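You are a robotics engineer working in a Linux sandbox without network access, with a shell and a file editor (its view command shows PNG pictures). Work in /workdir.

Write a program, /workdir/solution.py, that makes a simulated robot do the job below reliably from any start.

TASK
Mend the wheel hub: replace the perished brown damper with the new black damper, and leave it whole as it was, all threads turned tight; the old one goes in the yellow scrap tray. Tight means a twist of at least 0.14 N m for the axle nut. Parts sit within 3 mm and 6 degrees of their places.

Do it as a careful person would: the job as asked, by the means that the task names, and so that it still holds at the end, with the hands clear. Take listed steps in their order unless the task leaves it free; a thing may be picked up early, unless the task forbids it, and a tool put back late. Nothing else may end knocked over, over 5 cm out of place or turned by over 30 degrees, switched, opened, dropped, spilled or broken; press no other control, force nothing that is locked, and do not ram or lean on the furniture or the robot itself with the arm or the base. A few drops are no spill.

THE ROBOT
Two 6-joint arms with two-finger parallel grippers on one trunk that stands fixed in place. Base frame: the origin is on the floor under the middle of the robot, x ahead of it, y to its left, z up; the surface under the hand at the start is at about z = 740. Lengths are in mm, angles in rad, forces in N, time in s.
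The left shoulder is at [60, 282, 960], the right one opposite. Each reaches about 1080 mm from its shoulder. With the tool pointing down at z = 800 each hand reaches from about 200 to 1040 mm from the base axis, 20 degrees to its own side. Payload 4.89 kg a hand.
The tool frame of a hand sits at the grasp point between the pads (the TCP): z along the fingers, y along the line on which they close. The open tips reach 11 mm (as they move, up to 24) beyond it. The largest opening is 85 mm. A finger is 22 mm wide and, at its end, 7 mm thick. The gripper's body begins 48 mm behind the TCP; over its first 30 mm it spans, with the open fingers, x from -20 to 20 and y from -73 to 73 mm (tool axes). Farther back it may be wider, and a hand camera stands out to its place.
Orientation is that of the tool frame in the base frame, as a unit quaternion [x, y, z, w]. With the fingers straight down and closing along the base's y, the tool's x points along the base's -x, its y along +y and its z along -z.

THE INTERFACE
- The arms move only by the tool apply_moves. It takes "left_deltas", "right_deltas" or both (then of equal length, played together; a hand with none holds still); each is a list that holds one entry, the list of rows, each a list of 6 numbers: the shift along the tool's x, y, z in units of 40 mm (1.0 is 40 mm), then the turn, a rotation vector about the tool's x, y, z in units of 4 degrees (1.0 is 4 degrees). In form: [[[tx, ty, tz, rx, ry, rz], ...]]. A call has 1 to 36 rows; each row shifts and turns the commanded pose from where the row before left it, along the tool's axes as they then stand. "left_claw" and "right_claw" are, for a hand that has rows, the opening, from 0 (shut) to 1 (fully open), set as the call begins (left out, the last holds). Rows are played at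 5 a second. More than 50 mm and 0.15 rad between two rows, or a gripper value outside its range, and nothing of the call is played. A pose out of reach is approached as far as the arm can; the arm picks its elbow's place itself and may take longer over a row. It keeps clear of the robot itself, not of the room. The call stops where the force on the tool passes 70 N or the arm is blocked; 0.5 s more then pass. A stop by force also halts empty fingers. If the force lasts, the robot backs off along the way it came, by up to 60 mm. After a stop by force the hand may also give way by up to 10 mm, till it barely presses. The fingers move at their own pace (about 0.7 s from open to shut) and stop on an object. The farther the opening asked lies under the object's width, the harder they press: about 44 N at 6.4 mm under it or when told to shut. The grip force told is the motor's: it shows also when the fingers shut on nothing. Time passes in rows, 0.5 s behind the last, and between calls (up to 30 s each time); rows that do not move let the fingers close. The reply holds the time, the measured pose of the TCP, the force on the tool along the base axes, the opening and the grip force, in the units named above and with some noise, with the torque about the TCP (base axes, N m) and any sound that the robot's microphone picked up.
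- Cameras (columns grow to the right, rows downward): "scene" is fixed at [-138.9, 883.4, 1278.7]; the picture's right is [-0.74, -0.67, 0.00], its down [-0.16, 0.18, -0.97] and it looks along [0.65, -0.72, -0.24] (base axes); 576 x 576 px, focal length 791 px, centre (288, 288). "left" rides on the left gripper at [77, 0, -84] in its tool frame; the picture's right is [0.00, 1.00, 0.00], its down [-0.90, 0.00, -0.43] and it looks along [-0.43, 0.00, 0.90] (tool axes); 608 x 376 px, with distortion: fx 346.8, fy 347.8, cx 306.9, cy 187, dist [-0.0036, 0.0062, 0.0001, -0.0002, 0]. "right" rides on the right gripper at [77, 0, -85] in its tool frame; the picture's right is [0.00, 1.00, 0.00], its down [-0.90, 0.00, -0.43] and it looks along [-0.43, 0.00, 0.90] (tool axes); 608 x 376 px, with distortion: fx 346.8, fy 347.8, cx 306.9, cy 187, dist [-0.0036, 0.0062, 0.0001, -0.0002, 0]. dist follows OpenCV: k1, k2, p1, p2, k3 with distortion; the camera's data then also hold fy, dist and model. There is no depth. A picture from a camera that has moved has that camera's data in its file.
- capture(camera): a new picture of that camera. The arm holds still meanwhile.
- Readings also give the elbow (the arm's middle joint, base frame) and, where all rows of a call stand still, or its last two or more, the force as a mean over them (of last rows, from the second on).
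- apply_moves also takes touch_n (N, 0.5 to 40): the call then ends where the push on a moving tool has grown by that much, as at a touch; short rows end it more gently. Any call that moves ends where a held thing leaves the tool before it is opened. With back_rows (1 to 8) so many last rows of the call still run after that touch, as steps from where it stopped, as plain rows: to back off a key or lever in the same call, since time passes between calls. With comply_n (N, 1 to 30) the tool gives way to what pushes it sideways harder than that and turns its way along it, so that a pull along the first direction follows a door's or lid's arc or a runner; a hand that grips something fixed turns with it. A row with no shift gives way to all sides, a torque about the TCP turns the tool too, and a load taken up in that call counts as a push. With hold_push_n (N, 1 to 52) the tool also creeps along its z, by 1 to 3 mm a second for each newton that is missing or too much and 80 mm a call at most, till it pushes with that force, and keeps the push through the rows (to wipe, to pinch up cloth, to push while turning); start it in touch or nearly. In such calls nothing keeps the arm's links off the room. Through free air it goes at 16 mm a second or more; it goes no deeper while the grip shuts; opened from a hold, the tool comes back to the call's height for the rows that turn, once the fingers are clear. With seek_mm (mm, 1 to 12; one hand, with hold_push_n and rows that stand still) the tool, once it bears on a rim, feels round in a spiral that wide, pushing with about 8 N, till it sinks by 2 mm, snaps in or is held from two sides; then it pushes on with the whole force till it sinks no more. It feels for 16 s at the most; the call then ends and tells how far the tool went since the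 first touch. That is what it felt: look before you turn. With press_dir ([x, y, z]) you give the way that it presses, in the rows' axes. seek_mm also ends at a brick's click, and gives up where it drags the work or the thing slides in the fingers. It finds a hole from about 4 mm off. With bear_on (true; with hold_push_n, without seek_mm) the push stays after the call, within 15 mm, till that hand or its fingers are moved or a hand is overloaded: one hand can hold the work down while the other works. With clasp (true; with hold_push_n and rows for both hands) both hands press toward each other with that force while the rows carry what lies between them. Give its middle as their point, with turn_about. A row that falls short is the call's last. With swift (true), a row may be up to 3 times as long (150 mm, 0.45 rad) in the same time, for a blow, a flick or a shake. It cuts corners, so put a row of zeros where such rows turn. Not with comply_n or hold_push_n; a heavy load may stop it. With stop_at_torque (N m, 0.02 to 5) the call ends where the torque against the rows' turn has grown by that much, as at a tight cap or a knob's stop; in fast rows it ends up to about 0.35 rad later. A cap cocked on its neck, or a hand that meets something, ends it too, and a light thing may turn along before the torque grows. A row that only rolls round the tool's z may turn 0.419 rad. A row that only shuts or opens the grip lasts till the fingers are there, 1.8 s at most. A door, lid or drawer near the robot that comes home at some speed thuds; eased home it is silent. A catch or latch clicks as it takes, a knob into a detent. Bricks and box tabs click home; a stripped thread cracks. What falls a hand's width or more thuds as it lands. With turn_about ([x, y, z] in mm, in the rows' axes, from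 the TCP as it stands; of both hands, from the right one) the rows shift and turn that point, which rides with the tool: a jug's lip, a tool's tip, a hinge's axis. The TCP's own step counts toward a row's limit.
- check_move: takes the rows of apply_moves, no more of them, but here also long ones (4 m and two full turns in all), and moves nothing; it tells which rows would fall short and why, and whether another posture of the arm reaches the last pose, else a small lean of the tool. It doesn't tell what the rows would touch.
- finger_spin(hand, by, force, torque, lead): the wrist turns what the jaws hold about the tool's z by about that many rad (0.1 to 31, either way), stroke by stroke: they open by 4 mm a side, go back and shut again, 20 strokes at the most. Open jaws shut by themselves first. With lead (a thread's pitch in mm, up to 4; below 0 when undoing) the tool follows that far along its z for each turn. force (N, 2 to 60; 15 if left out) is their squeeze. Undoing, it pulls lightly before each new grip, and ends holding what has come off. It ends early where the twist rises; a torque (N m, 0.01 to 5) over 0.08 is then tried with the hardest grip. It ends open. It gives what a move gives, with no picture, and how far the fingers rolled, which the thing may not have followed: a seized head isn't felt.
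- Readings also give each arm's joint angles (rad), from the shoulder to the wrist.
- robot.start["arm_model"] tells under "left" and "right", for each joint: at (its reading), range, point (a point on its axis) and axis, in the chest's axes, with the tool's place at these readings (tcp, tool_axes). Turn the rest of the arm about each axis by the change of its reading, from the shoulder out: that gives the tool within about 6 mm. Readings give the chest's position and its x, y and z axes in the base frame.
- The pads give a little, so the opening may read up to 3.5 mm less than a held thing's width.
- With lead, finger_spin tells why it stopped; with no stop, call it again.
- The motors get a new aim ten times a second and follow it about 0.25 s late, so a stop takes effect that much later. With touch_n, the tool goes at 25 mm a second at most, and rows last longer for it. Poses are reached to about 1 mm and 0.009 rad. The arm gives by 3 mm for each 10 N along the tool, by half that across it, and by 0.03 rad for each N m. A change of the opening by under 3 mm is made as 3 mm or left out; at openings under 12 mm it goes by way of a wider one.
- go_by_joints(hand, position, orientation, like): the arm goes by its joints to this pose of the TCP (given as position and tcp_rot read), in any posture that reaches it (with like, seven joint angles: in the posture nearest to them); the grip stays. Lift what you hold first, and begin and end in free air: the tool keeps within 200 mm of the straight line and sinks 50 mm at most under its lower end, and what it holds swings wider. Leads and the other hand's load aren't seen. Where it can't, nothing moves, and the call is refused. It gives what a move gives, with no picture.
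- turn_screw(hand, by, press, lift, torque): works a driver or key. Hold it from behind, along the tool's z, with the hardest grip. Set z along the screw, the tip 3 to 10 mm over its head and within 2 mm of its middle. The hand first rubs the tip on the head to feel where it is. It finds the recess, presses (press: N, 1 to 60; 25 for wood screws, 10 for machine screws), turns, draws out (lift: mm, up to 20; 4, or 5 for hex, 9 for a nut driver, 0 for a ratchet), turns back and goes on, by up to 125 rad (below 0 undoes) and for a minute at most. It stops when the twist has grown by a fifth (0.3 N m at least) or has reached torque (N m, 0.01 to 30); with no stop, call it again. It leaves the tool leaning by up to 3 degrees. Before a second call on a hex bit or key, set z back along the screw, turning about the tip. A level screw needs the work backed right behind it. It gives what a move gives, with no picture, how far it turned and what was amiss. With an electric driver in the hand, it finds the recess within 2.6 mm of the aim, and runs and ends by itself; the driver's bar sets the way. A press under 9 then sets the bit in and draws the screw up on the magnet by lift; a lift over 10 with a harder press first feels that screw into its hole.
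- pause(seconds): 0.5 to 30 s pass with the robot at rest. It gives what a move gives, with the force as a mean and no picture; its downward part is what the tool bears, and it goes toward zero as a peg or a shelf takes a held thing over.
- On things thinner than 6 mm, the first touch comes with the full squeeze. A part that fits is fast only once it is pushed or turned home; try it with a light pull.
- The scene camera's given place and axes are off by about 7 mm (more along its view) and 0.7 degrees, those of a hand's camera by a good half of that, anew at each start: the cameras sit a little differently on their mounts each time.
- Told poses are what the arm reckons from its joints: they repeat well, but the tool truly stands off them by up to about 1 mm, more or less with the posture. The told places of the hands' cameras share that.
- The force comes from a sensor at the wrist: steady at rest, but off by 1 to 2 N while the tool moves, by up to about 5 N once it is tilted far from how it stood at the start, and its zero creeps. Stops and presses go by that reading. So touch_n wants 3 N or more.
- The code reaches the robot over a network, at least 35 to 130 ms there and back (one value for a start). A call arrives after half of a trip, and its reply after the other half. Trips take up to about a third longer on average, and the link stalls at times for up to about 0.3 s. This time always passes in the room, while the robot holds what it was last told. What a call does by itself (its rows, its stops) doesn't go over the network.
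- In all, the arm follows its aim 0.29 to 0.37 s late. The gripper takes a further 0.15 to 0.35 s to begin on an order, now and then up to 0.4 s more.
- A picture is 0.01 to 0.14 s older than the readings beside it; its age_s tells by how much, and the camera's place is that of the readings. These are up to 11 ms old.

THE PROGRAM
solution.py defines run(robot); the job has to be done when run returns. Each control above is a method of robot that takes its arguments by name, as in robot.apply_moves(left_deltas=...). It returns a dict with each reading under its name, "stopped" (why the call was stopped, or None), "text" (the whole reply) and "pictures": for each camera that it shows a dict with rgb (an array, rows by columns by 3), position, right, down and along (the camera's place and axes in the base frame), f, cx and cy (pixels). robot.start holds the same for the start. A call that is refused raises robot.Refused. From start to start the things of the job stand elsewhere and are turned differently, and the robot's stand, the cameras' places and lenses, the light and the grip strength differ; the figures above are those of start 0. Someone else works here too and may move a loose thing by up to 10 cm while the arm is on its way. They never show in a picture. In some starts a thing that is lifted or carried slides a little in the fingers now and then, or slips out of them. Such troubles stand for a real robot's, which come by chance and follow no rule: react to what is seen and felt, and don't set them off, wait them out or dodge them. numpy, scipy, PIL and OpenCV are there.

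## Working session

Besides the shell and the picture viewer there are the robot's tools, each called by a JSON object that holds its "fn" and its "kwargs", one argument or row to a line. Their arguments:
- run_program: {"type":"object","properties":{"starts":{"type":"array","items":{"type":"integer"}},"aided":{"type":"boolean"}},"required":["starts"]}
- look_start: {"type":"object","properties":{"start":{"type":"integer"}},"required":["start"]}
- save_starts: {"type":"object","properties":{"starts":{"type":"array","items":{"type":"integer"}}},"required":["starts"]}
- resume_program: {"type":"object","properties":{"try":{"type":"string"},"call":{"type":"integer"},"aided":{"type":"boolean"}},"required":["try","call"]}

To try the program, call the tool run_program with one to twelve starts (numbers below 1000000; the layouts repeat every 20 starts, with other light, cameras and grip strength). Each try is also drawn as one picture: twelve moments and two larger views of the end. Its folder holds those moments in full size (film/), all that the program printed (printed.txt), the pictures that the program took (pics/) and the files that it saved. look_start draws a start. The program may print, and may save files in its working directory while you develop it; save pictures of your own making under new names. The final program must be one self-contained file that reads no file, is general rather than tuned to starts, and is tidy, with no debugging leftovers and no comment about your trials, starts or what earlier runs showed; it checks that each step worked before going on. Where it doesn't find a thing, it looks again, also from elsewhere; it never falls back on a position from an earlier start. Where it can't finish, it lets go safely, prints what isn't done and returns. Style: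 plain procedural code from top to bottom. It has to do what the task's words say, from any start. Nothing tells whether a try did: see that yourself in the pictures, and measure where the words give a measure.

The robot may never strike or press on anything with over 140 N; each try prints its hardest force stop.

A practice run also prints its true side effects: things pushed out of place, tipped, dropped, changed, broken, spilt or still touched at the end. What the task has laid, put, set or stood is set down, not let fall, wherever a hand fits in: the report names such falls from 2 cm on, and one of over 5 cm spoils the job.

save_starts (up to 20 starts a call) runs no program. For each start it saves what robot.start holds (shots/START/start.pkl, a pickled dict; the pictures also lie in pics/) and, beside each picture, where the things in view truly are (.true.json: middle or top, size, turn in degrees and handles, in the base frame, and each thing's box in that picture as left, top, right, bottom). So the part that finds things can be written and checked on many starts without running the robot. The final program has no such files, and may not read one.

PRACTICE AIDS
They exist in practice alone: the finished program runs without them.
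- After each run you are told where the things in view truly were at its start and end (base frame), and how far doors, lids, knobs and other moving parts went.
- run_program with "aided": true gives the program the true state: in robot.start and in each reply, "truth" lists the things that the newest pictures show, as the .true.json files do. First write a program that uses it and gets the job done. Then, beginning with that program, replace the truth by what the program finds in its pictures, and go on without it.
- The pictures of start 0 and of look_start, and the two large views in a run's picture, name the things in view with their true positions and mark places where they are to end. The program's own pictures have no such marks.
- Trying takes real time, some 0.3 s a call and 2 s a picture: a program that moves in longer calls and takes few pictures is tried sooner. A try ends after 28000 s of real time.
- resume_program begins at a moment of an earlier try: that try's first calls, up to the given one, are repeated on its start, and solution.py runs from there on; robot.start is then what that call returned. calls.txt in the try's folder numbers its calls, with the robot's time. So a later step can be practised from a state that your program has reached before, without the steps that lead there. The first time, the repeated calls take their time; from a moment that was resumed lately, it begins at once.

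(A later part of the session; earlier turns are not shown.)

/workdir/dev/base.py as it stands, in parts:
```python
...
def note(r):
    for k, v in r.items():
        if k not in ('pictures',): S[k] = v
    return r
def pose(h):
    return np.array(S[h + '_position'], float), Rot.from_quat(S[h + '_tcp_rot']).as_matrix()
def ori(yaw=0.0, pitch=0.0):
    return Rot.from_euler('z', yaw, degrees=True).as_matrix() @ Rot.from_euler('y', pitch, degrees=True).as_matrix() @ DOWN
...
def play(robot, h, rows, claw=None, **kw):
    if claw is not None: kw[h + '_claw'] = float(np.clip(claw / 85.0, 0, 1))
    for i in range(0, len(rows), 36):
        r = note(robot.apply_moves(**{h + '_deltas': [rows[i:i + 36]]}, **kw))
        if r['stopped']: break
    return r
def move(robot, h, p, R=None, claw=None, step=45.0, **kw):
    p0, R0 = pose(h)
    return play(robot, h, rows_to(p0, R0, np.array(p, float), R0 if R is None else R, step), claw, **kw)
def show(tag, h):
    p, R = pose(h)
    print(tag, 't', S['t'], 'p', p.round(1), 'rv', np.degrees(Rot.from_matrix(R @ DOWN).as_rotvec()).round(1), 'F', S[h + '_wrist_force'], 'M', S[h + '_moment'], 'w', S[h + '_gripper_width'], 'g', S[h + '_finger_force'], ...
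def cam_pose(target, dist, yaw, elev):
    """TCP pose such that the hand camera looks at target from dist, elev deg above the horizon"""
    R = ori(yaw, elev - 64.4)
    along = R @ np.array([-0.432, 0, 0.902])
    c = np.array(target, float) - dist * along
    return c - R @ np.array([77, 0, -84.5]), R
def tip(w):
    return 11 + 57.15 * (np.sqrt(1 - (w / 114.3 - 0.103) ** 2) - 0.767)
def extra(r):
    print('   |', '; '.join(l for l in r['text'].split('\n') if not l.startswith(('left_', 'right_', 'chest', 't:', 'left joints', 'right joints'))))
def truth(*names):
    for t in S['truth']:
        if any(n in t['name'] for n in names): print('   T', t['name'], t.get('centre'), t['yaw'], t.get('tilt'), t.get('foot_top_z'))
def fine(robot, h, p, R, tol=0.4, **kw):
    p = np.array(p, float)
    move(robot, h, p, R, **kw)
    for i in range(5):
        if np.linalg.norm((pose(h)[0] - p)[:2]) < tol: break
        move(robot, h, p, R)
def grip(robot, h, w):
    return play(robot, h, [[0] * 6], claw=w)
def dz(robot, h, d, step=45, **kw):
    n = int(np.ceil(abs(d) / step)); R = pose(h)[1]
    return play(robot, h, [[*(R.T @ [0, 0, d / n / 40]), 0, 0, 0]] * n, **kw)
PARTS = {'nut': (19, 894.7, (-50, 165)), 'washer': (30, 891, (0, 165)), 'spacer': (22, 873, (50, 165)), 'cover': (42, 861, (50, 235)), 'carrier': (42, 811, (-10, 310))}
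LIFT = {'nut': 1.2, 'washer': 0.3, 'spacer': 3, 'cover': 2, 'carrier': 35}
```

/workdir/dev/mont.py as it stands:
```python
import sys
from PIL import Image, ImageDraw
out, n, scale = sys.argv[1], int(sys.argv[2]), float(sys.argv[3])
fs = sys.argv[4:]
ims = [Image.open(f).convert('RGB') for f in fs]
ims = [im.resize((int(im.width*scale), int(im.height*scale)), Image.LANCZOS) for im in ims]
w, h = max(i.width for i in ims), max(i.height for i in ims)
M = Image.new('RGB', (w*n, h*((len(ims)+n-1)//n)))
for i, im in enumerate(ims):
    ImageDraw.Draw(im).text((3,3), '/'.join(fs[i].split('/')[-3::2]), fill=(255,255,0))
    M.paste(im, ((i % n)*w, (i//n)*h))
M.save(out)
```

{"fn": "run_program", "kwargs": {
  "starts": [0],
  "aided": true
}}

```text
start 0: the program ran to its end; ended at 362 s after 134 calls; force stops 4, the hardest at 85 N; side effects: none; picture: runs/005_start0/film.png
truly, at the start (base frame, mm): black damper middle [596.0, -42.0, 753.0], turned 70.0 degrees; black damper middle [737.0, 93.0, 815.0], turned 90.0 degrees; black damper middle [699.0, 55.0, 815.0], turned -180.0 degrees; sprocket carrier middle [737.0, 55.0, 836.0], turned -90.0 degrees; dust cover middle [737.0, 55.0, 867.0], turned -90.0 degrees; axle spacer middle [737.0, 55.0, 882.0], turned -90.0 degrees; thick washer middle [737.0, 55.0, 893.0], turned -90.0 degrees; axle nut middle [737.0, 55.0, 900.0], turned -90.0 degrees; hub scrap top [698.0, -185.0, 744.0], turned -19.0 degrees; ribbed board middle [597.0, 255.0, 748.0], turned -90.0 degrees; yellow scrap tray middle [698.0, -185.0, 757.0], turned -19.0 degrees
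truly, at the end (base frame, mm): black damper middle [596.0, -42.0, 753.0], turned 70.0 degrees; black damper middle [737.0, 93.0, 815.0], turned 90.0 degrees; black damper middle [699.0, 55.0, 815.0], turned -180.0 degrees; sprocket carrier middle [737.0, 55.0, 836.0], turned -90.0 degrees; dust cover middle [788.0, 289.0, 746.0], turned -90.0 degrees; axle spacer middle [787.0, 219.0, 749.0], turned -91.0 degrees; thick washer middle [737.0, 219.0, 742.0], turned -90.0 degrees; axle nut middle [687.0, 219.0, 745.0], turned -90.0 degrees; hub scrap top [698.0, -185.0, 744.0], turned -19.0 degrees; leaflet middle [954.0, 77.0, 873.0], turned -93.0 degrees; yellow scrap tray middle [698.0, -185.0, 757.0], turned -19.0 degrees; ribbed board middle [597.0, 255.0, 748.0], turned -90.0 degrees
2 -0.2 -0.1] F [-0.1, 0.7, 0.2] M [-0.06, -0.01, 0.02] w 22.0 g 42.8 stop 
down t 290.1 p [787.8 220.  766.7] rv [-0.1 -0.2 -0.1] F [0.4, 1.0, 0.9] M [-0.14, 0.09, 0.0] w 22.0 g 43.0 stop stopped in row 7 (left hand): the force on the tool changed by as much
   T axle spacer [787.0, 219.0, 749.0] -91.0 1 [740.0, 758.0]
   T axle spacer [787.0, 219.0, 749.0] -91.0 0 [740.0, 758.0]
== cover
at t 301.7 p [736.6  55.7 885.5] rv [-0.3 -0.2  0.3] F [0.1, 0.9, 0.3] M [-0.1, 0.03, 0.02] w 53.6 g 0.0 stop 
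grip t 303.8 p [736.6  55.6 885.5] rv [-0.3 -0.2  0.3] F [0.0, 0.7, 0.1] M [-0.08, 0.02, 0.02] w 41.9 g 42.9 stop 
lift t 307.7 p [736.4  55.4 949.6] rv [-0.3 -0.2  0.3] F [-0.2, 0.7, -0.2] M [-0.07, -0.01, -0.01] w 41.9 g 42.8 stop 
   | 
   T dust cover [737.0, 55.0, 931.0] -90.0 0 [925.0, 937.0]
over t 312.3 p [787.4 289.6 774.9] rv [0.  0.1 0.3] F [0.0, 0.9, 0.6] M [-0.12, 0.02, 0.01] w 41.9 g 43.0 stop 
down t 314.6 p [787.4 289.4 764.8] rv [0.  0.1 0.3] F [0.6, 0.9, 0.8] M [-0.1, 0.06, 0.02] w 41.9 g 42.5 stop stopped in row 7 (left hand): the force on the tool changed by as much
   T dust cover [788.0, 289.0, 746.0] -90.0 0 [740.0, 752.0]
   T dust cover [788.0, 289.0, 746.0] -90.0 0 [740.0, 752.0]
== carrier
at t 322.4 p [736.9  54.7 868.4] rv [-0.1 -0.1  0.3] F [0.4, 0.8, 0.7] M [-0.12, 0.08, 0.0] w 53.6 g 0.1 stop 
grip t 324.7 p [736.9  55.  868.5] rv [-0.1 -0.1  0.3] F [0.3, 1.8, 0.9] M [-0.21, 0.1, 0.0] w 41.9 g 43.9 stop 
lift t 327.8 p [737.4  54.9 918.6] rv [-0.3  0.1  0.2] F [0.2, 0.7, 0.0] M [-0.08, 0.04, -0.01] w 31.6 g 0.1 stop stopped in row 13 (left hand): the held thing left the tool; the comma
   | stopped in row 13 (left hand): the held thing left the tool; the commanded pose is now the measured one
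   T sprocket carrier [737.0, 55.0, 836.0] -90.0 0 [811.0, 861.0]
over t 331.3 p [737.   74.6 915.2] rv [-4.8 -1.7 -0.2] F [1.1, -8.3, -1.8] M [-0.1, 0.05, 0.0] w 47.1 g 2.5 stop stopped in row 3 (left hand): the force on the tool passed its limit a
down t 332.6 p [737.1  76.9 914.3] rv [-4.4 -1.6 -0.1] F [0.9, -2.5, -0.3] M [-0.07, 0.1, 0.01] w 52.4 g 1.4 stop stopped in row 3 (left hand): the force on the tool changed by as much
   T sprocket carrier [737.0, 55.0, 836.0] -90.0 0 [811.0, 861.0]
   T sprocket carrier [737.0, 55.0, 836.0] -90.0 0 [811.0, 861.0]
   T black damper [596.0, -42.0, 753.0] 70.0 0 [740.0, 766.0]
   T black damper [737.0, 93.0, 815.0] 90.0 0 [802.0, 828.0]
   T black damper [699.0, 55.0, 815.0] -180.0 0 [802.0, 828.0]
```

```bash
cd /workdir; cat runs/005*/printed.txt | cut -c1-220 | head -48; ls runs/005*/pics/*.png | wc -l;  python3 dev/mont.py /tmp/m.png 6 0.55 $(ls runs/005*/pics/*left.png | tail -n +2 | head -30); python3 dev/mont.py /tmp/m2.png 3 1 $(ls runs/005*/pics/*left.png | tail -n 7 | head -6)
```

```text
== nut
at t 5.9 p [737.1  55.3 919.5] rv [0.2 0.2 0.2] F [0.0, 0.3, 0.7] M [-0.03, 0.0, -0.01] w 30.7 g 0.0 stop 
grip t 8.2 p [736.9  55.6 919.4] rv [-0.1 -0.1  0.1] F [-3.3, 3.1, 0.7] M [0.01, -0.08, -0.02] w 18.9 g 44.1 stop 
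spin t 74.1 p [737.6  55.8 921.7] rv [-0.2 -0.6 -0.2] F [0.1, 0.7, 0.1] M [-0.08, 0.04, -0.01] w 29.1 g 0.0 stop 
   | fingers rolled: -12.566; strokes: 6
   T axle nut [737.0, 55.0, 902.0] -90.0 0 [897.0, 907.0]
spin t 141.6 p [737.5  55.8 926.4] rv [-0.5 -0.3 -0.2] F [0.2, 0.7, 0.0] M [-0.09, 0.05, 0.0] w 29.1 g 0.0 stop 
   | fingers rolled: -12.566; strokes: 6
   T axle nut [737.0, 55.0, 905.0] -90.0 0 [900.0, 909.0]
spin t 214.2 p [737.5  55.8 927.9] rv [-0.6 -0.5 -0.6] F [-0.4, 0.8, 0.4] M [-0.08, -0.05, 0.01] w 29.1 g 0.1 stop 
   | fingers rolled: -12.566; strokes: 6
   T axle nut [737.0, 55.0, 907.0] -91.0 0 [902.0, 912.0]
spin t 227.8 p [737.3  55.2 933.2] rv [ -0.4   0.  129.6] F [-0.2, 1.0, -0.3] M [-0.13, -0.01, -0.01] w 19.2 g 43.9 stop it has come off its thread and is still held
   | fingers rolled: -2.269; strokes: 2; stopped: it has come off its thread and is still held
   T axle nut [737.0, 55.0, 912.0] 39.0 0 [907.0, 917.0]
lift t 229.9 p [737.5  55.2 957.2] rv [-3.000e-01  1.000e-01  1.296e+02] F [0.1, 0.7, -0.4] M [-0.08, 0.01, 0.01] w 18.9 g 44.2 stop 
   | 
   T axle nut [736.0, 55.0, 937.0] 39.0 0 [932.0, 941.0]
over t 239.2 p [686.8 219.3 774.5] rv [ 0.1  0.1 -0.1] F [0.4, 0.7, 0.9] M [-0.07, 0.07, 0.02] w 19.2 g 43.5 stop 
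down t 241.0 p [686.8 219.5 768.3] rv [ 0.1  0.1 -0.1] F [-0.7, 1.0, 1.1] M [-0.12, -0.1, 0.02] w 19.2 g 43.9 stop stopped in row 5 (left hand): the force on the tool changed by as much
   T axle nut [687.0, 219.0, 745.0] -90.0 3 [740.0, 750.0]
   T axle nut [687.0, 219.0, 745.0] -90.0 0 [740.0, 750.0]
== washer
at t 254.2 p [737.5  55.3 915.1] rv [0.  0.2 0.3] F [-0.1, 0.4, 0.4] M [-0.04, 0.01, 0.0] w 41.9 g 0.0 stop 
grip t 256.4 p [737.4  55.2 915. ] rv [0.  0.3 0.3] F [-0.2, 0.7, 0.4] M [-0.06, 0.0, 0.01] w 30.1 g 43.1 stop 
lift t 259.0 p [736.9  55.  949.5] rv [0.  0.3 0.3] F [0.2, 1.0, -0.5] M [-0.12, 0.04, 0.0] w 30.1 g 42.7 stop 
   | 
   T thick washer [737.0, 54.0, 927.0] -90.0 1 [925.0, 929.0]
over t 263.4 p [737.5 219.7 773.5] rv [-0.1  0.2 -0.1] F [-0.3, 1.3, 0.3] M [-0.17, -0.03, 0.02] w 30.1 g 42.0 stop 
down t 265.5 p [737.9 219.6 764.4] rv [-0.1  0.2 -0.1] F [0.0, 1.1, 1.3] M [-0.14, 0.02, 0.01] w 30.1 g 42.5 stop stopped in row 7 (left hand): the force on the tool changed by as much
   T thick washer [737.0, 219.0, 742.0] -90.0 1 [740.0, 744.0]
   T thick washer [737.0, 219.0, 742.0] -90.0 0 [740.0, 744.0]
== spacer
at t 277.5 p [737.5  55.1 899.6] rv [ 0.3  0.  -0.1] F [-0.2, 1.1, 0.6] M [-0.15, 0.01, 0.01] w 33.5 g 0.0 stop 
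grip t 279.8 p [737.5  55.  899.8] rv [0.3 0.  0.3] F [0.0, 1.1, 0.6] M [-0.13, 0.01, 0.01] w 22.0 g 42.6 stop 
lift t 283.4 p [737.3  54.9 951.6] rv [0.3 0.  0.3] F [-0.4, 0.8, -0.2] M [-0.1, -0.05, 0.0] w 22.0 g 42.7 stop 
   | 
   T axle spacer [737.0, 54.0, 934.0] -90.0 0 [925.0, 943.0]
over t 287.6 p [787.5 219.8 777.4] rv [-0.2 -0.2 -0.1] F [-0.1, 0.7, 0.2] M [-0.06, -0.01, 0.02] w 22.0 g 42.8 stop 
down t 290.1 p [787.8 220.  766.7] rv [-0.1 -0.2 -0.1] F [0.4, 1.0, 0.9] M [-0.14, 0.09, 0.0] w 22.0 g 43.0 stop stopped in row 7 (left hand): the force on the tool changed by as much
   T axle spacer [787.0, 219.0, 749.0] -91.0 1 [740.0, 758.0]
   T axle spacer [787.0, 219.0, 749.0] -91.0 0 [740.0, 758.0]
== cover
at t 301.7 p [736.6  55.7 885.5] rv [-0.3 -0.2  0.3] F [0.1, 0.9, 0.3] M [-0.1, 0.03, 0.02] w 53.6 g 0.0 stop 
grip t 303.8 p [736.6  55.6 885.5] rv [-0.3 -0.2  0.3] F [0.0, 0.7, 0.1] M [-0.08, 0.02, 0.02] w 41.9 g 42.9 stop 
lift t 307.7 p [736.4  55.4 949.6] rv [-0.3 -0.2  0.3] F [-0.2, 0.7, -0.2] M [-0.07, -0.01, -0.01] w 41.9 g 42.8 stop 
   | 
   T dust cover [737.0, 55.0, 931.0] -90.0 0 [925.0, 937.0]
40
```

View /tmp/m.png

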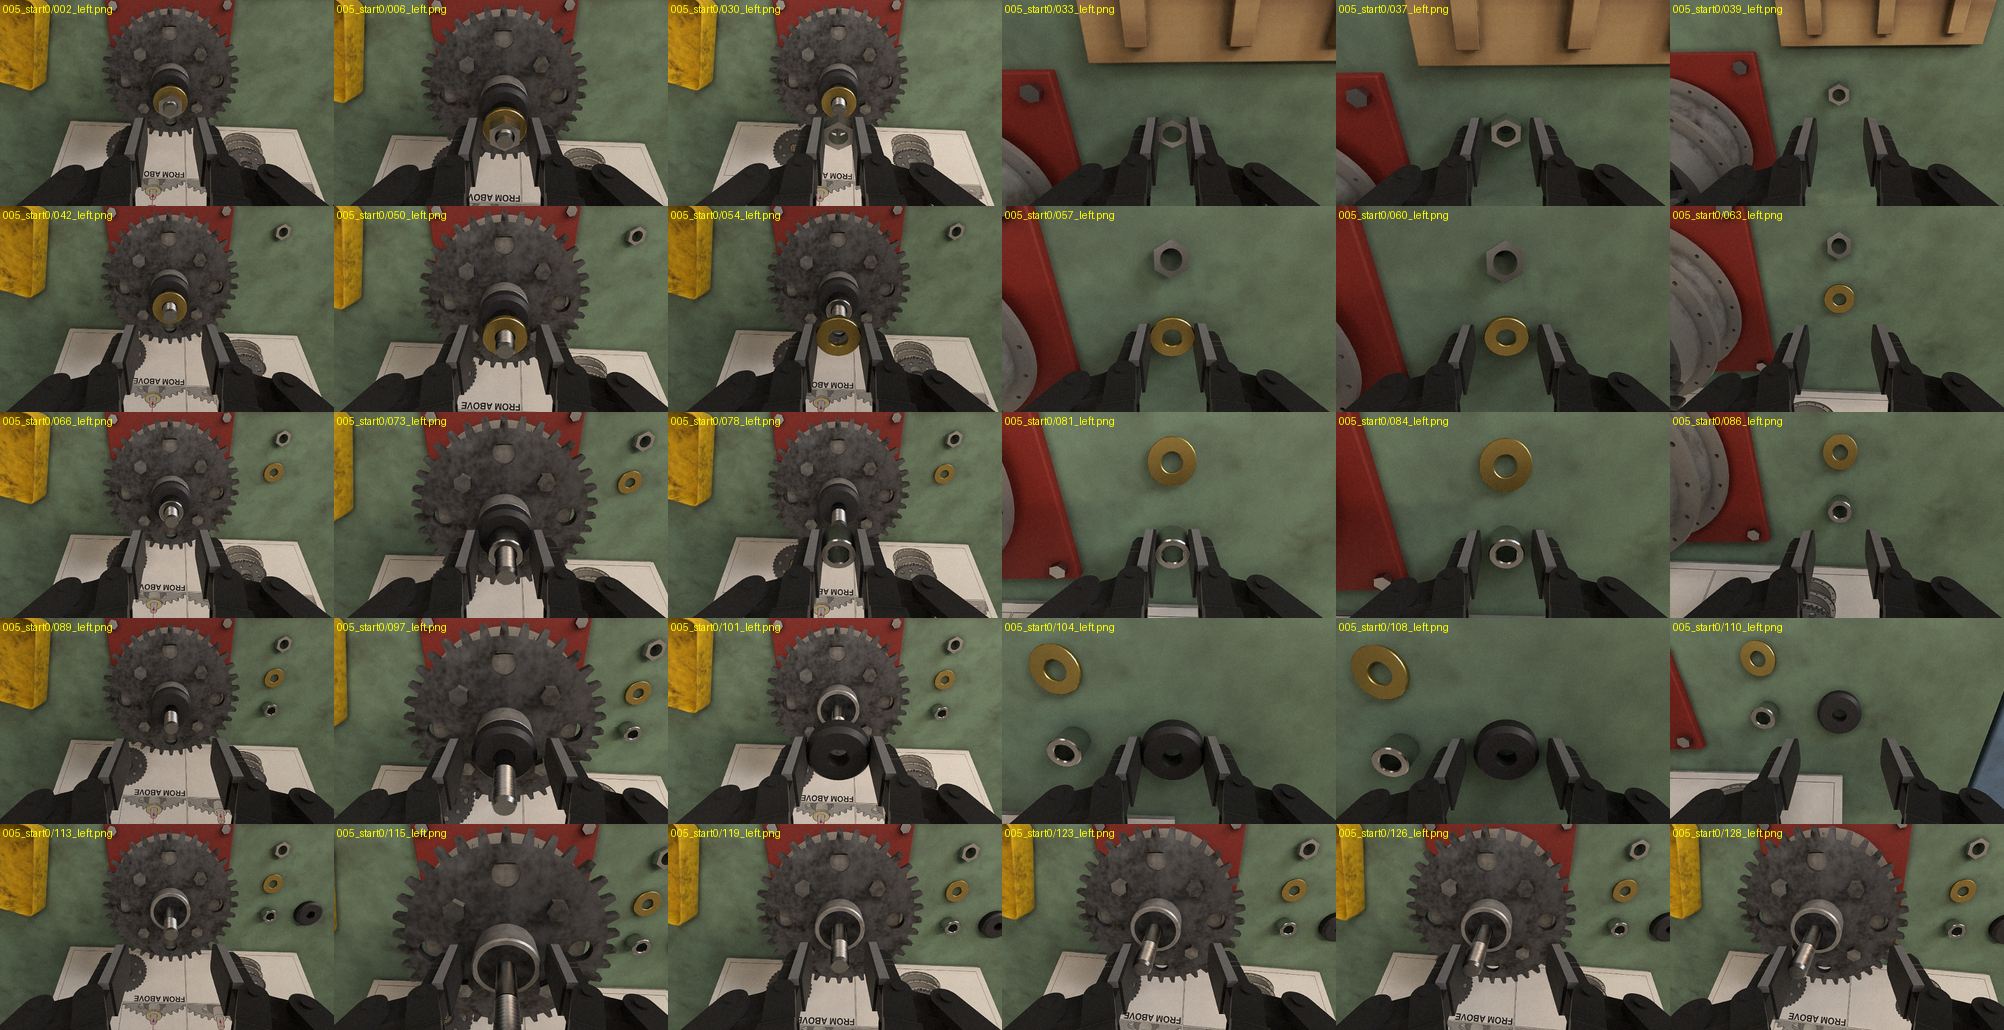

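View /tmp/m2.png

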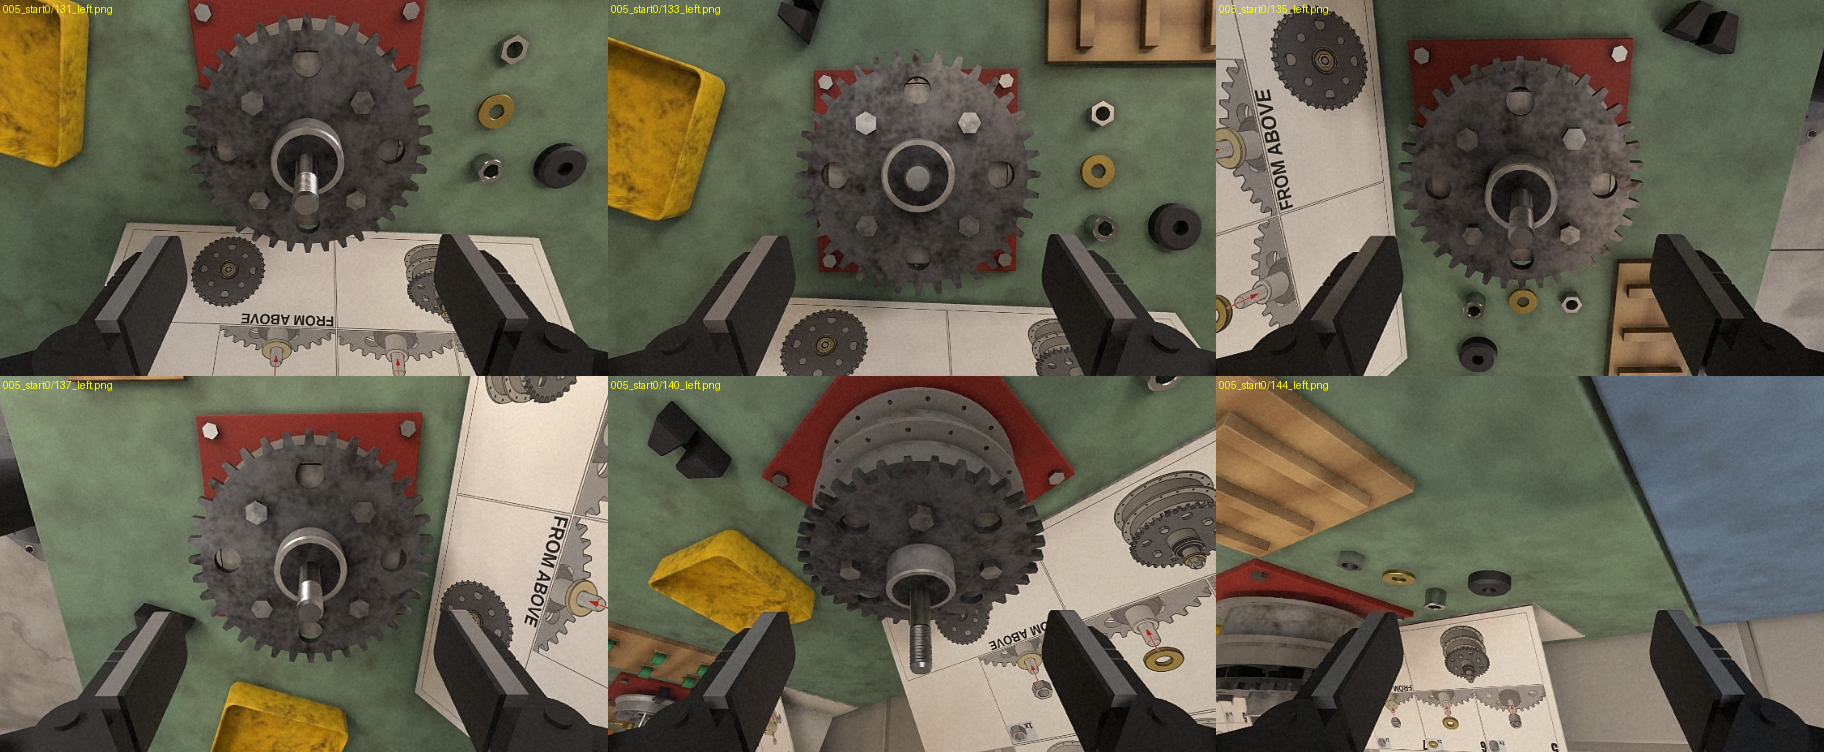

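```bash
cd /workdir; grep -n "32[0-9]\.[0-9] s" runs/005*/calls.txt
cat dev/base.py > solution.py; cat >> solution.py <<'EOF'
def run(robot):
    note(robot.start)
    h='left'; hub=np.array([737,55.]); R=ori(0)
    show('start',h)
    for i in range(24):
        r=dz(robot,h,5,2.5); show('lift',h); truth('carrier')
        if r['stopped']: break
    robot.capture(camera=h)
EOF
```

```text
101:101 321.0 s apply_moves
102:102 321.1 s capture
103:103 322.4 s apply_moves
104:104 322.6 s capture
105:105 324.7 s apply_moves
106:106 327.8 s apply_moves
107:107 328.8 s apply_moves
108:108 328.9 s capture
```

{"fn": "resume_program", "kwargs": {
  "try": "005_start0",
  "call": 105,
  "aided": true
}}

```text
start 0: the program ran to its end; ended at 334 s after 9 calls; force stops 0; side effects: none; picture: runs/006_start0/film.png
truly, at the start (base frame, mm): black damper middle [596.0, -42.0, 753.0], turned 70.0 degrees; black damper middle [737.0, 93.0, 815.0], turned 90.0 degrees; black damper middle [699.0, 55.0, 815.0], turned -180.0 degrees; sprocket carrier middle [737.0, 55.0, 836.0], turned -90.0 degrees; dust cover middle [737.0, 55.0, 867.0], turned -90.0 degrees; axle spacer middle [737.0, 55.0, 882.0], turned -90.0 degrees; thick washer middle [737.0, 55.0, 893.0], turned -90.0 degrees; axle nut middle [737.0, 55.0, 900.0], turned -90.0 degrees; hub scrap top [698.0, -185.0, 744.0], turned -19.0 degrees; ribbed board middle [597.0, 255.0, 748.0], turned -90.0 degrees; yellow scrap tray middle [698.0, -185.0, 757.0], turned -19.0 degrees
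truly, at the end (base frame, mm): black damper middle [596.0, -42.0, 753.0], turned 70.0 degrees; black damper middle [737.0, 93.0, 815.0], turned 90.0 degrees; black damper middle [699.0, 55.0, 815.0], turned -180.0 degrees; sprocket carrier middle [737.0, 55.0, 836.0], turned -90.0 degrees; dust cover middle [788.0, 289.0, 746.0], turned -90.0 degrees; axle spacer middle [787.0, 219.0, 749.0], turned -91.0 degrees; thick washer middle [737.0, 219.0, 742.0], turned -90.0 degrees; axle nut middle [687.0, 219.0, 745.0], turned -90.0 degrees; hub scrap top [698.0, -185.0, 744.0], turned -19.0 degrees; leaflet middle [954.0, 77.0, 873.0], turned -93.0 degrees; yellow scrap tray middle [698.0, -185.0, 757.0], turned -19.0 degrees; ribbed board middle [597.0, 255.0, 748.0], turned -90.0 degrees
start t 324.7 p [736.5  54.9 868.5] rv [-0.1 -0.1  0.3] F [0.3, 1.8, 0.9] M [-0.21, 0.1, 0.0] w 41.9 g 43.9 stop 
lift t 325.9 p [736.8  54.9 870.8] rv [-0.1 -0.1  0.3] F [0.2, 1.0, -6.2] M [-0.12, 0.05, 0.0] w 41.9 g 44.0 stop 
   T sprocket carrier [737.0, 54.0, 838.0] -90.0 0 [813.0, 863.0]
lift t 327.0 p [736.9  54.9 878. ] rv [-0.1 -0.1  0.3] F [0.0, 1.3, -7.0] M [-0.16, 0.02, 0.0] w 41.9 g 43.5 stop 
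   T sprocket carrier [737.0, 54.0, 845.0] -90.0 0 [820.0, 870.0]
lift t 328.2 p [736.8  55.  882.7] rv [-0.1 -0.1  0.3] F [0.3, 0.9, -6.9] M [-0.1, 0.06, -0.01] w 41.9 g 43.7 stop 
   T sprocket carrier [737.0, 54.0, 850.0] -90.0 0 [825.0, 875.0]
lift t 329.3 p [737.1  55.1 888. ] rv [-0.1 -0.1  0.3] F [0.1, 1.3, -7.0] M [-0.13, 0.07, -0.01] w 41.9 g 43.4 stop 
   T sprocket carrier [737.0, 54.0, 855.0] -90.0 0 [830.0, 880.0]
lift t 330.5 p [737.   55.1 892.9] rv [-0.1 -0.1  0.3] F [-0.4, 1.4, -6.7] M [-0.12, 0.03, -0.02] w 41.9 g 43.8 stop 
   T sprocket carrier [737.0, 55.0, 860.0] -90.0 0 [835.0, 885.0]
lift t 331.6 p [737.3  55.  897.8] rv [-0.1 -0.1  0.3] F [-0.3, 1.1, -6.4] M [-0.09, 0.02, -0.02] w 41.9 g 43.6 stop 
   T sprocket carrier [738.0, 55.0, 865.0] -90.0 0 [840.0, 890.0]
lift t 332.8 p [737.3  55.4 903.3] rv [-0.1 -0.1  0.3] F [0.2, 1.1, -6.7] M [-0.1, 0.11, 0.0] w 41.9 g 43.3 stop 
   T sprocket carrier [738.0, 55.0, 871.0] -90.0 0 [846.0, 896.0]
lift t 334.1 p [737.2  54.6 908.9] rv [-0.5  0.   0.3] F [0.5, 1.1, 0.7] M [-0.13, 0.08, 0.01] w 34.7 g 0.1 stop stopped in row 2 (left hand): the held thing left the tool; the comman
   T sprocket carrier [737.0, 55.0, 836.0] -90.0 0 [811.0, 861.0]
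```

```bash
cd /workdir; ls runs; cat runs/006*/printed.txt | cut -c1-200 | head -30
```

```text
002_start0
003_start0
004_start0
005_start0
006_start0
start t 324.7 p [736.5  54.9 868.5] rv [-0.1 -0.1  0.3] F [0.3, 1.8, 0.9] M [-0.21, 0.1, 0.0] w 41.9 g 43.9 stop 
lift t 325.9 p [736.8  54.9 870.8] rv [-0.1 -0.1  0.3] F [0.2, 1.0, -6.2] M [-0.12, 0.05, 0.0] w 41.9 g 44.0 stop 
   T sprocket carrier [737.0, 54.0, 838.0] -90.0 0 [813.0, 863.0]
lift t 327.0 p [736.9  54.9 878. ] rv [-0.1 -0.1  0.3] F [0.0, 1.3, -7.0] M [-0.16, 0.02, 0.0] w 41.9 g 43.5 stop 
   T sprocket carrier [737.0, 54.0, 845.0] -90.0 0 [820.0, 870.0]
lift t 328.2 p [736.8  55.  882.7] rv [-0.1 -0.1  0.3] F [0.3, 0.9, -6.9] M [-0.1, 0.06, -0.01] w 41.9 g 43.7 stop 
   T sprocket carrier [737.0, 54.0, 850.0] -90.0 0 [825.0, 875.0]
lift t 329.3 p [737.1  55.1 888. ] rv [-0.1 -0.1  0.3] F [0.1, 1.3, -7.0] M [-0.13, 0.07, -0.01] w 41.9 g 43.4 stop 
   T sprocket carrier [737.0, 54.0, 855.0] -90.0 0 [830.0, 880.0]
lift t 330.5 p [737.   55.1 892.9] rv [-0.1 -0.1  0.3] F [-0.4, 1.4, -6.7] M [-0.12, 0.03, -0.02] w 41.9 g 43.8 stop 
   T sprocket carrier [737.0, 55.0, 860.0] -90.0 0 [835.0, 885.0]
lift t 331.6 p [737.3  55.  897.8] rv [-0.1 -0.1  0.3] F [-0.3, 1.1, -6.4] M [-0.09, 0.02, -0.02] w 41.9 g 43.6 stop 
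   T sprocket carrier [738.0, 55.0, 865.0] -90.0 0 [840.0, 890.0]
lift t 332.8 p [737.3  55.4 903.3] rv [-0.1 -0.1  0.3] F [0.2, 1.1, -6.7] M [-0.1, 0.11, 0.0] w 41.9 g 43.3 stop 
   T sprocket carrier [738.0, 55.0, 871.0] -90.0 0 [846.0, 896.0]
lift t 334.1 p [737.2  54.6 908.9] rv [-0.5  0.   0.3] F [0.5, 1.1, 0.7] M [-0.13, 0.08, 0.01] w 34.7 g 0.1 stop stopped in row 2 (left hand): the held thing left the tool; the comman
   T sprocket carrier [737.0, 55.0, 836.0] -90.0 0 [811.0, 861.0]
```

```bash
cd /workdir
cat dev/base.py > solution.py; cat >> solution.py <<'EOF'
def run(robot):
    note(robot.start)
    h='left'; hub=np.array([737,55.]); R=ori(0)
    def cap(): note(robot.capture(camera=h))
    name='carrier'; w,z,spot=PARTS[name]; zg=z+LIFT[name]+tip(w); spot=(-20,320)
    for i in range(3):
        r=dz(robot,h,114,4,touch_n=25); show('lift',h); extra(r); truth(name)
        if not r['stopped']: break
        grip(robot,h,54)
        fine(robot,h,[*hub,zg],R); grip(robot,h,0); show('grip',h)
    else: return
    cap()
    move(robot,h,[*(hub+spot),pose(h)[0][2]],R,step=25); show('carried',h)
    p,Rc=cam_pose([*(hub+spot),935],260,75,0)
    move(robot,'right',[600,-150,1050],Rc); move(robot,'right',p,Rc); show('side','right'); robot.capture(camera='right'); move(robot,'right',[600,-150,1050],Rc); move(robot,'right',[500,-350,1100],R)
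    move(robot,h,[*(hub+spot),760+LIFT[name]+tip(w)],R,step=25); show('over',h); cap()
    r=dz(robot,h,-24,2,touch_n=9); show('down',h); truth(name)
    grip(robot,h,w+12); cap(); truth(name)
    move(robot,h,[*(hub+spot),900],R); cap()
    move(robot,h,[*(hub+spot),960],R)
    move(robot,h,[*hub,960],R,claw=85); cap(); truth('damper')
    for yaw,el in ((0,90),(90,70),(-90,70),(-45,40),(-60,15)):
        p,Rc=cam_pose([*hub,830],230,yaw,el); move(robot,h,p,Rc); cap()
    move(robot,h,p+[0,0,120],Rc)
    move(robot,h,[*hub,980],R); cap()
EOF
```

```text
(no output)
```

{"fn": "resume_program", "kwargs": {
  "try": "005_start0",
  "call": 105,
  "aided": true
}}

```text
start 0: the program ran to its end; ended at 379 s after 31 calls; force stops 0; side effects: none; picture: runs/007_start0/film.png
truly, at the start (base frame, mm): black damper middle [596.0, -42.0, 753.0], turned 70.0 degrees; black damper middle [737.0, 93.0, 815.0], turned 90.0 degrees; black damper middle [699.0, 55.0, 815.0], turned -180.0 degrees; sprocket carrier middle [737.0, 55.0, 836.0], turned -90.0 degrees; dust cover middle [737.0, 55.0, 867.0], turned -90.0 degrees; axle spacer middle [737.0, 55.0, 882.0], turned -90.0 degrees; thick washer middle [737.0, 55.0, 893.0], turned -90.0 degrees; axle nut middle [737.0, 55.0, 900.0], turned -90.0 degrees; hub scrap top [698.0, -185.0, 744.0], turned -19.0 degrees; ribbed board middle [597.0, 255.0, 748.0], turned -90.0 degrees; yellow scrap tray middle [698.0, -185.0, 757.0], turned -19.0 degrees
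truly, at the end (base frame, mm): black damper middle [596.0, -42.0, 753.0], turned 70.0 degrees; black damper middle [775.0, 55.0, 815.0], turned 0.0 degrees; black damper middle [737.0, 93.0, 815.0], turned 90.0 degrees; black damper middle [699.0, 55.0, 815.0], turned 180.0 degrees; sprocket carrier middle [718.0, 374.0, 765.0], turned -91.0 degrees; dust cover middle [788.0, 289.0, 746.0], turned -90.0 degrees; axle spacer middle [787.0, 219.0, 749.0], turned -91.0 degrees; thick washer middle [737.0, 219.0, 742.0], turned -90.0 degrees; axle nut middle [687.0, 219.0, 745.0], turned -90.0 degrees; perished brown damper middle [737.0, 17.0, 815.0], turned -90.0 degrees; hub scrap top [698.0, -185.0, 744.0], turned -19.0 degrees; leaflet middle [954.0, 77.0, 873.0], turned -93.0 degrees; yellow scrap tray middle [698.0, -185.0, 757.0], turned -19.0 degrees; ribbed board middle [597.0, 255.0, 748.0], turned -90.0 degrees; green roller middle [622.0, -450.0, 758.0], turned -90.0 degrees; green roller middle [622.0, -520.0, 758.0], turned -90.0 degrees
lift t 331.3 p [737.6  55.2 981. ] rv [-0.1 -0.1  0.3] F [0.4, 0.8, -6.4] M [-0.09, 0.06, 0.0] w 41.9 g 44.0 stop 
   | 
   T sprocket carrier [738.0, 55.0, 949.0] -90.0 0 [924.0, 974.0]
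carried t 334.8 p [717.5 375.  980.1] rv [ 0.   0.2 -0.2] F [0.4, 0.7, -6.6] M [-0.06, 0.07, 0.0] w 41.9 g 43.2 stop 
side t 340.6 p [677.3 230.8 967.6] rv [ 41.9 -54.2  66.3] F [0.7, -2.1, -1.3] M [0.21, -0.09, 0.23] w 85.2 g 0.0 stop 
over t 348.6 p [717.1 374.9 818. ] rv [ 0.   0.2 -0.2] F [0.3, 0.7, -6.0] M [-0.08, 0.07, 0.01] w 41.9 g 43.3 stop 
down t 351.9 p [717.1 374.7 800.1] rv [ 0.   0.2 -0.2] F [-0.1, 0.6, -3.8] M [-0.05, 0.05, 0.01] w 41.9 g 43.3 stop stopped in row 12 (left hand): the force on the tool changed by as muc
   T sprocket carrier [718.0, 374.0, 765.0] -91.0 0 [740.0, 790.0]
   T sprocket carrier [718.0, 374.0, 765.0] -91.0 0 [740.0, 790.0]
   T black damper [596.0, -42.0, 753.0] 70.0 0 [740.0, 766.0]
   T black damper [775.0, 55.0, 815.0] 0.0 0 [802.0, 828.0]
   T black damper [737.0, 93.0, 815.0] 90.0 0 [802.0, 828.0]
   T black damper [699.0, 55.0, 815.0] 180.0 0 [802.0, 828.0]
   T perished brown damper [737.0, 17.0, 815.0] -90.0 0 [802.0, 828.0]
```

```bash
cd /workdir; tail -2 runs/007*/calls.txt; python3 dev/mont.py /tmp/m.png 3 1 $(ls runs/007*/pics/*.png | tail -n 12)
```

```text
135 378.7 s apply_moves
136 378.9 s capture
```

View /tmp/m.png

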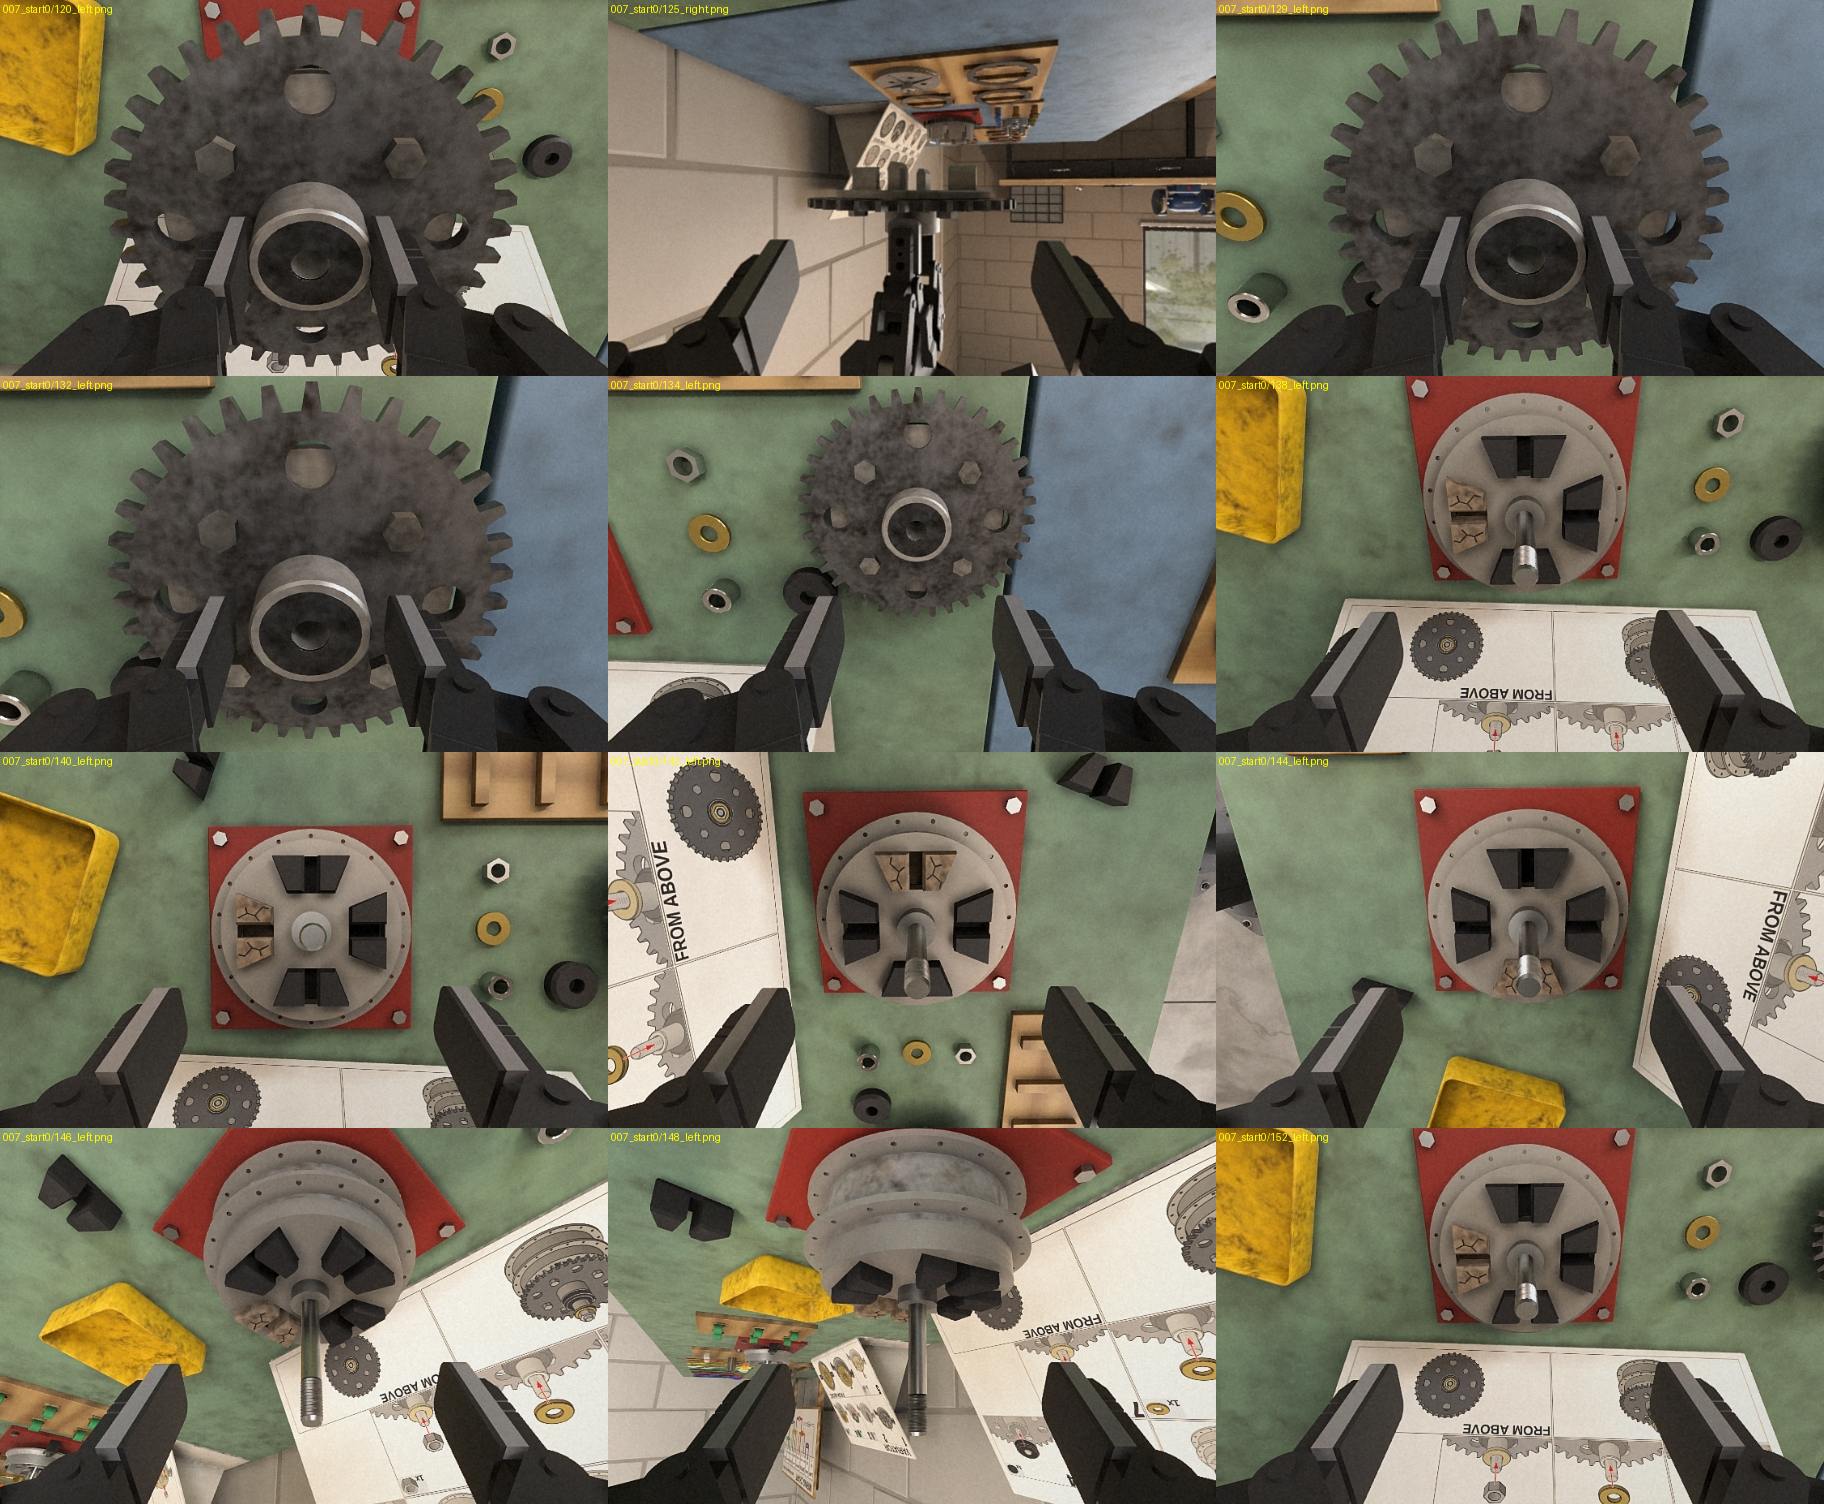

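```bash
cd /workdir
cat dev/base.py > solution.py; cat >> solution.py <<'EOF'
def run(robot):
    note(robot.start)
    h='left'; hub=np.array([737,55.]); R=ori(0)
    def cap(): note(robot.capture(camera=h))
    name='carrier'; w,z,spot=PARTS[name]; zg=z+LIFT[name]+tip(w); spot=(-20,320)
    for i in range(3):
        r=dz(robot,h,114,8); show('lift',h)
        if not r['stopped']: break
        grip(robot,h,54)
        fine(robot,h,[*hub,zg],R); grip(robot,h,0); show('grip',h)
    else: return
    move(robot,h,[*(hub+spot),pose(h)[0][2]],R)
    move(robot,h,[*(hub+spot),748+LIFT[name]+tip(w)],R)
    r=dz(robot,h,-24,2,touch_n=9)
    grip(robot,h,w+12)
    move(robot,h,[*(hub+spot),960],R)
    R=ori(90); G=hub+[0,-44]
    move(robot,h,[*G,960],R,claw=64); cap()
    fine(robot,h,[*G,855],R); cap()
    r=dz(robot,h,-30,3,touch_n=4); show('touch',h); cap()
    dz(robot,h,4)
    for c in (52,49,45,0):
        grip(robot,h,c); show('grip',h); truth('brown')
    cap()
    for i in range(4):
        dz(robot,h,4,2); show('lift',h); truth('brown')
    dz(robot,h,110,20); show('lift',h); truth('brown'); cap()
    move(robot,h,[698,-185,960],ori(71),step=30)
    move(robot,h,[698,-185,795],ori(71),step=30); cap()
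    r=dz(robot,h,-30,3,touch_n=4); show('touch',h); truth('brown')
    grip(robot,h,62); truth('brown'); dz(robot,h,120); cap()
    a=np.radians(70); G=np.array([596,-42])+6*np.array([np.cos(a),np.sin(a)])
    R=ori(70-180)
    move(robot,h,[*G,900],R,claw=64); cap()
    fine(robot,h,[*G,740+14+tip(52)],R); cap()
    grip(robot,h,45); show('grip',h); truth('black')
    dz(robot,h,30,10); cap();  show('lift',h); truth('black')
    dz(robot,h,160); R=ori(90); G=hub+[0,-44]
    move(robot,h,[*G,965],R); cap()
    fine(robot,h,[*G,860],R); cap(); show('over',h); truth('black')
    r=dz(robot,h,-30,2,touch_n=5); show('touch',h); truth('black'); cap()
    r=play(robot,h,[[0]*6]*3,hold_push_n=15,seek_mm=4); show('seek',h); extra(r); truth('black'); cap()
    grip(robot,h,62); truth('black'); dz(robot,h,130); cap()
EOF
```

```text
(no output)
```

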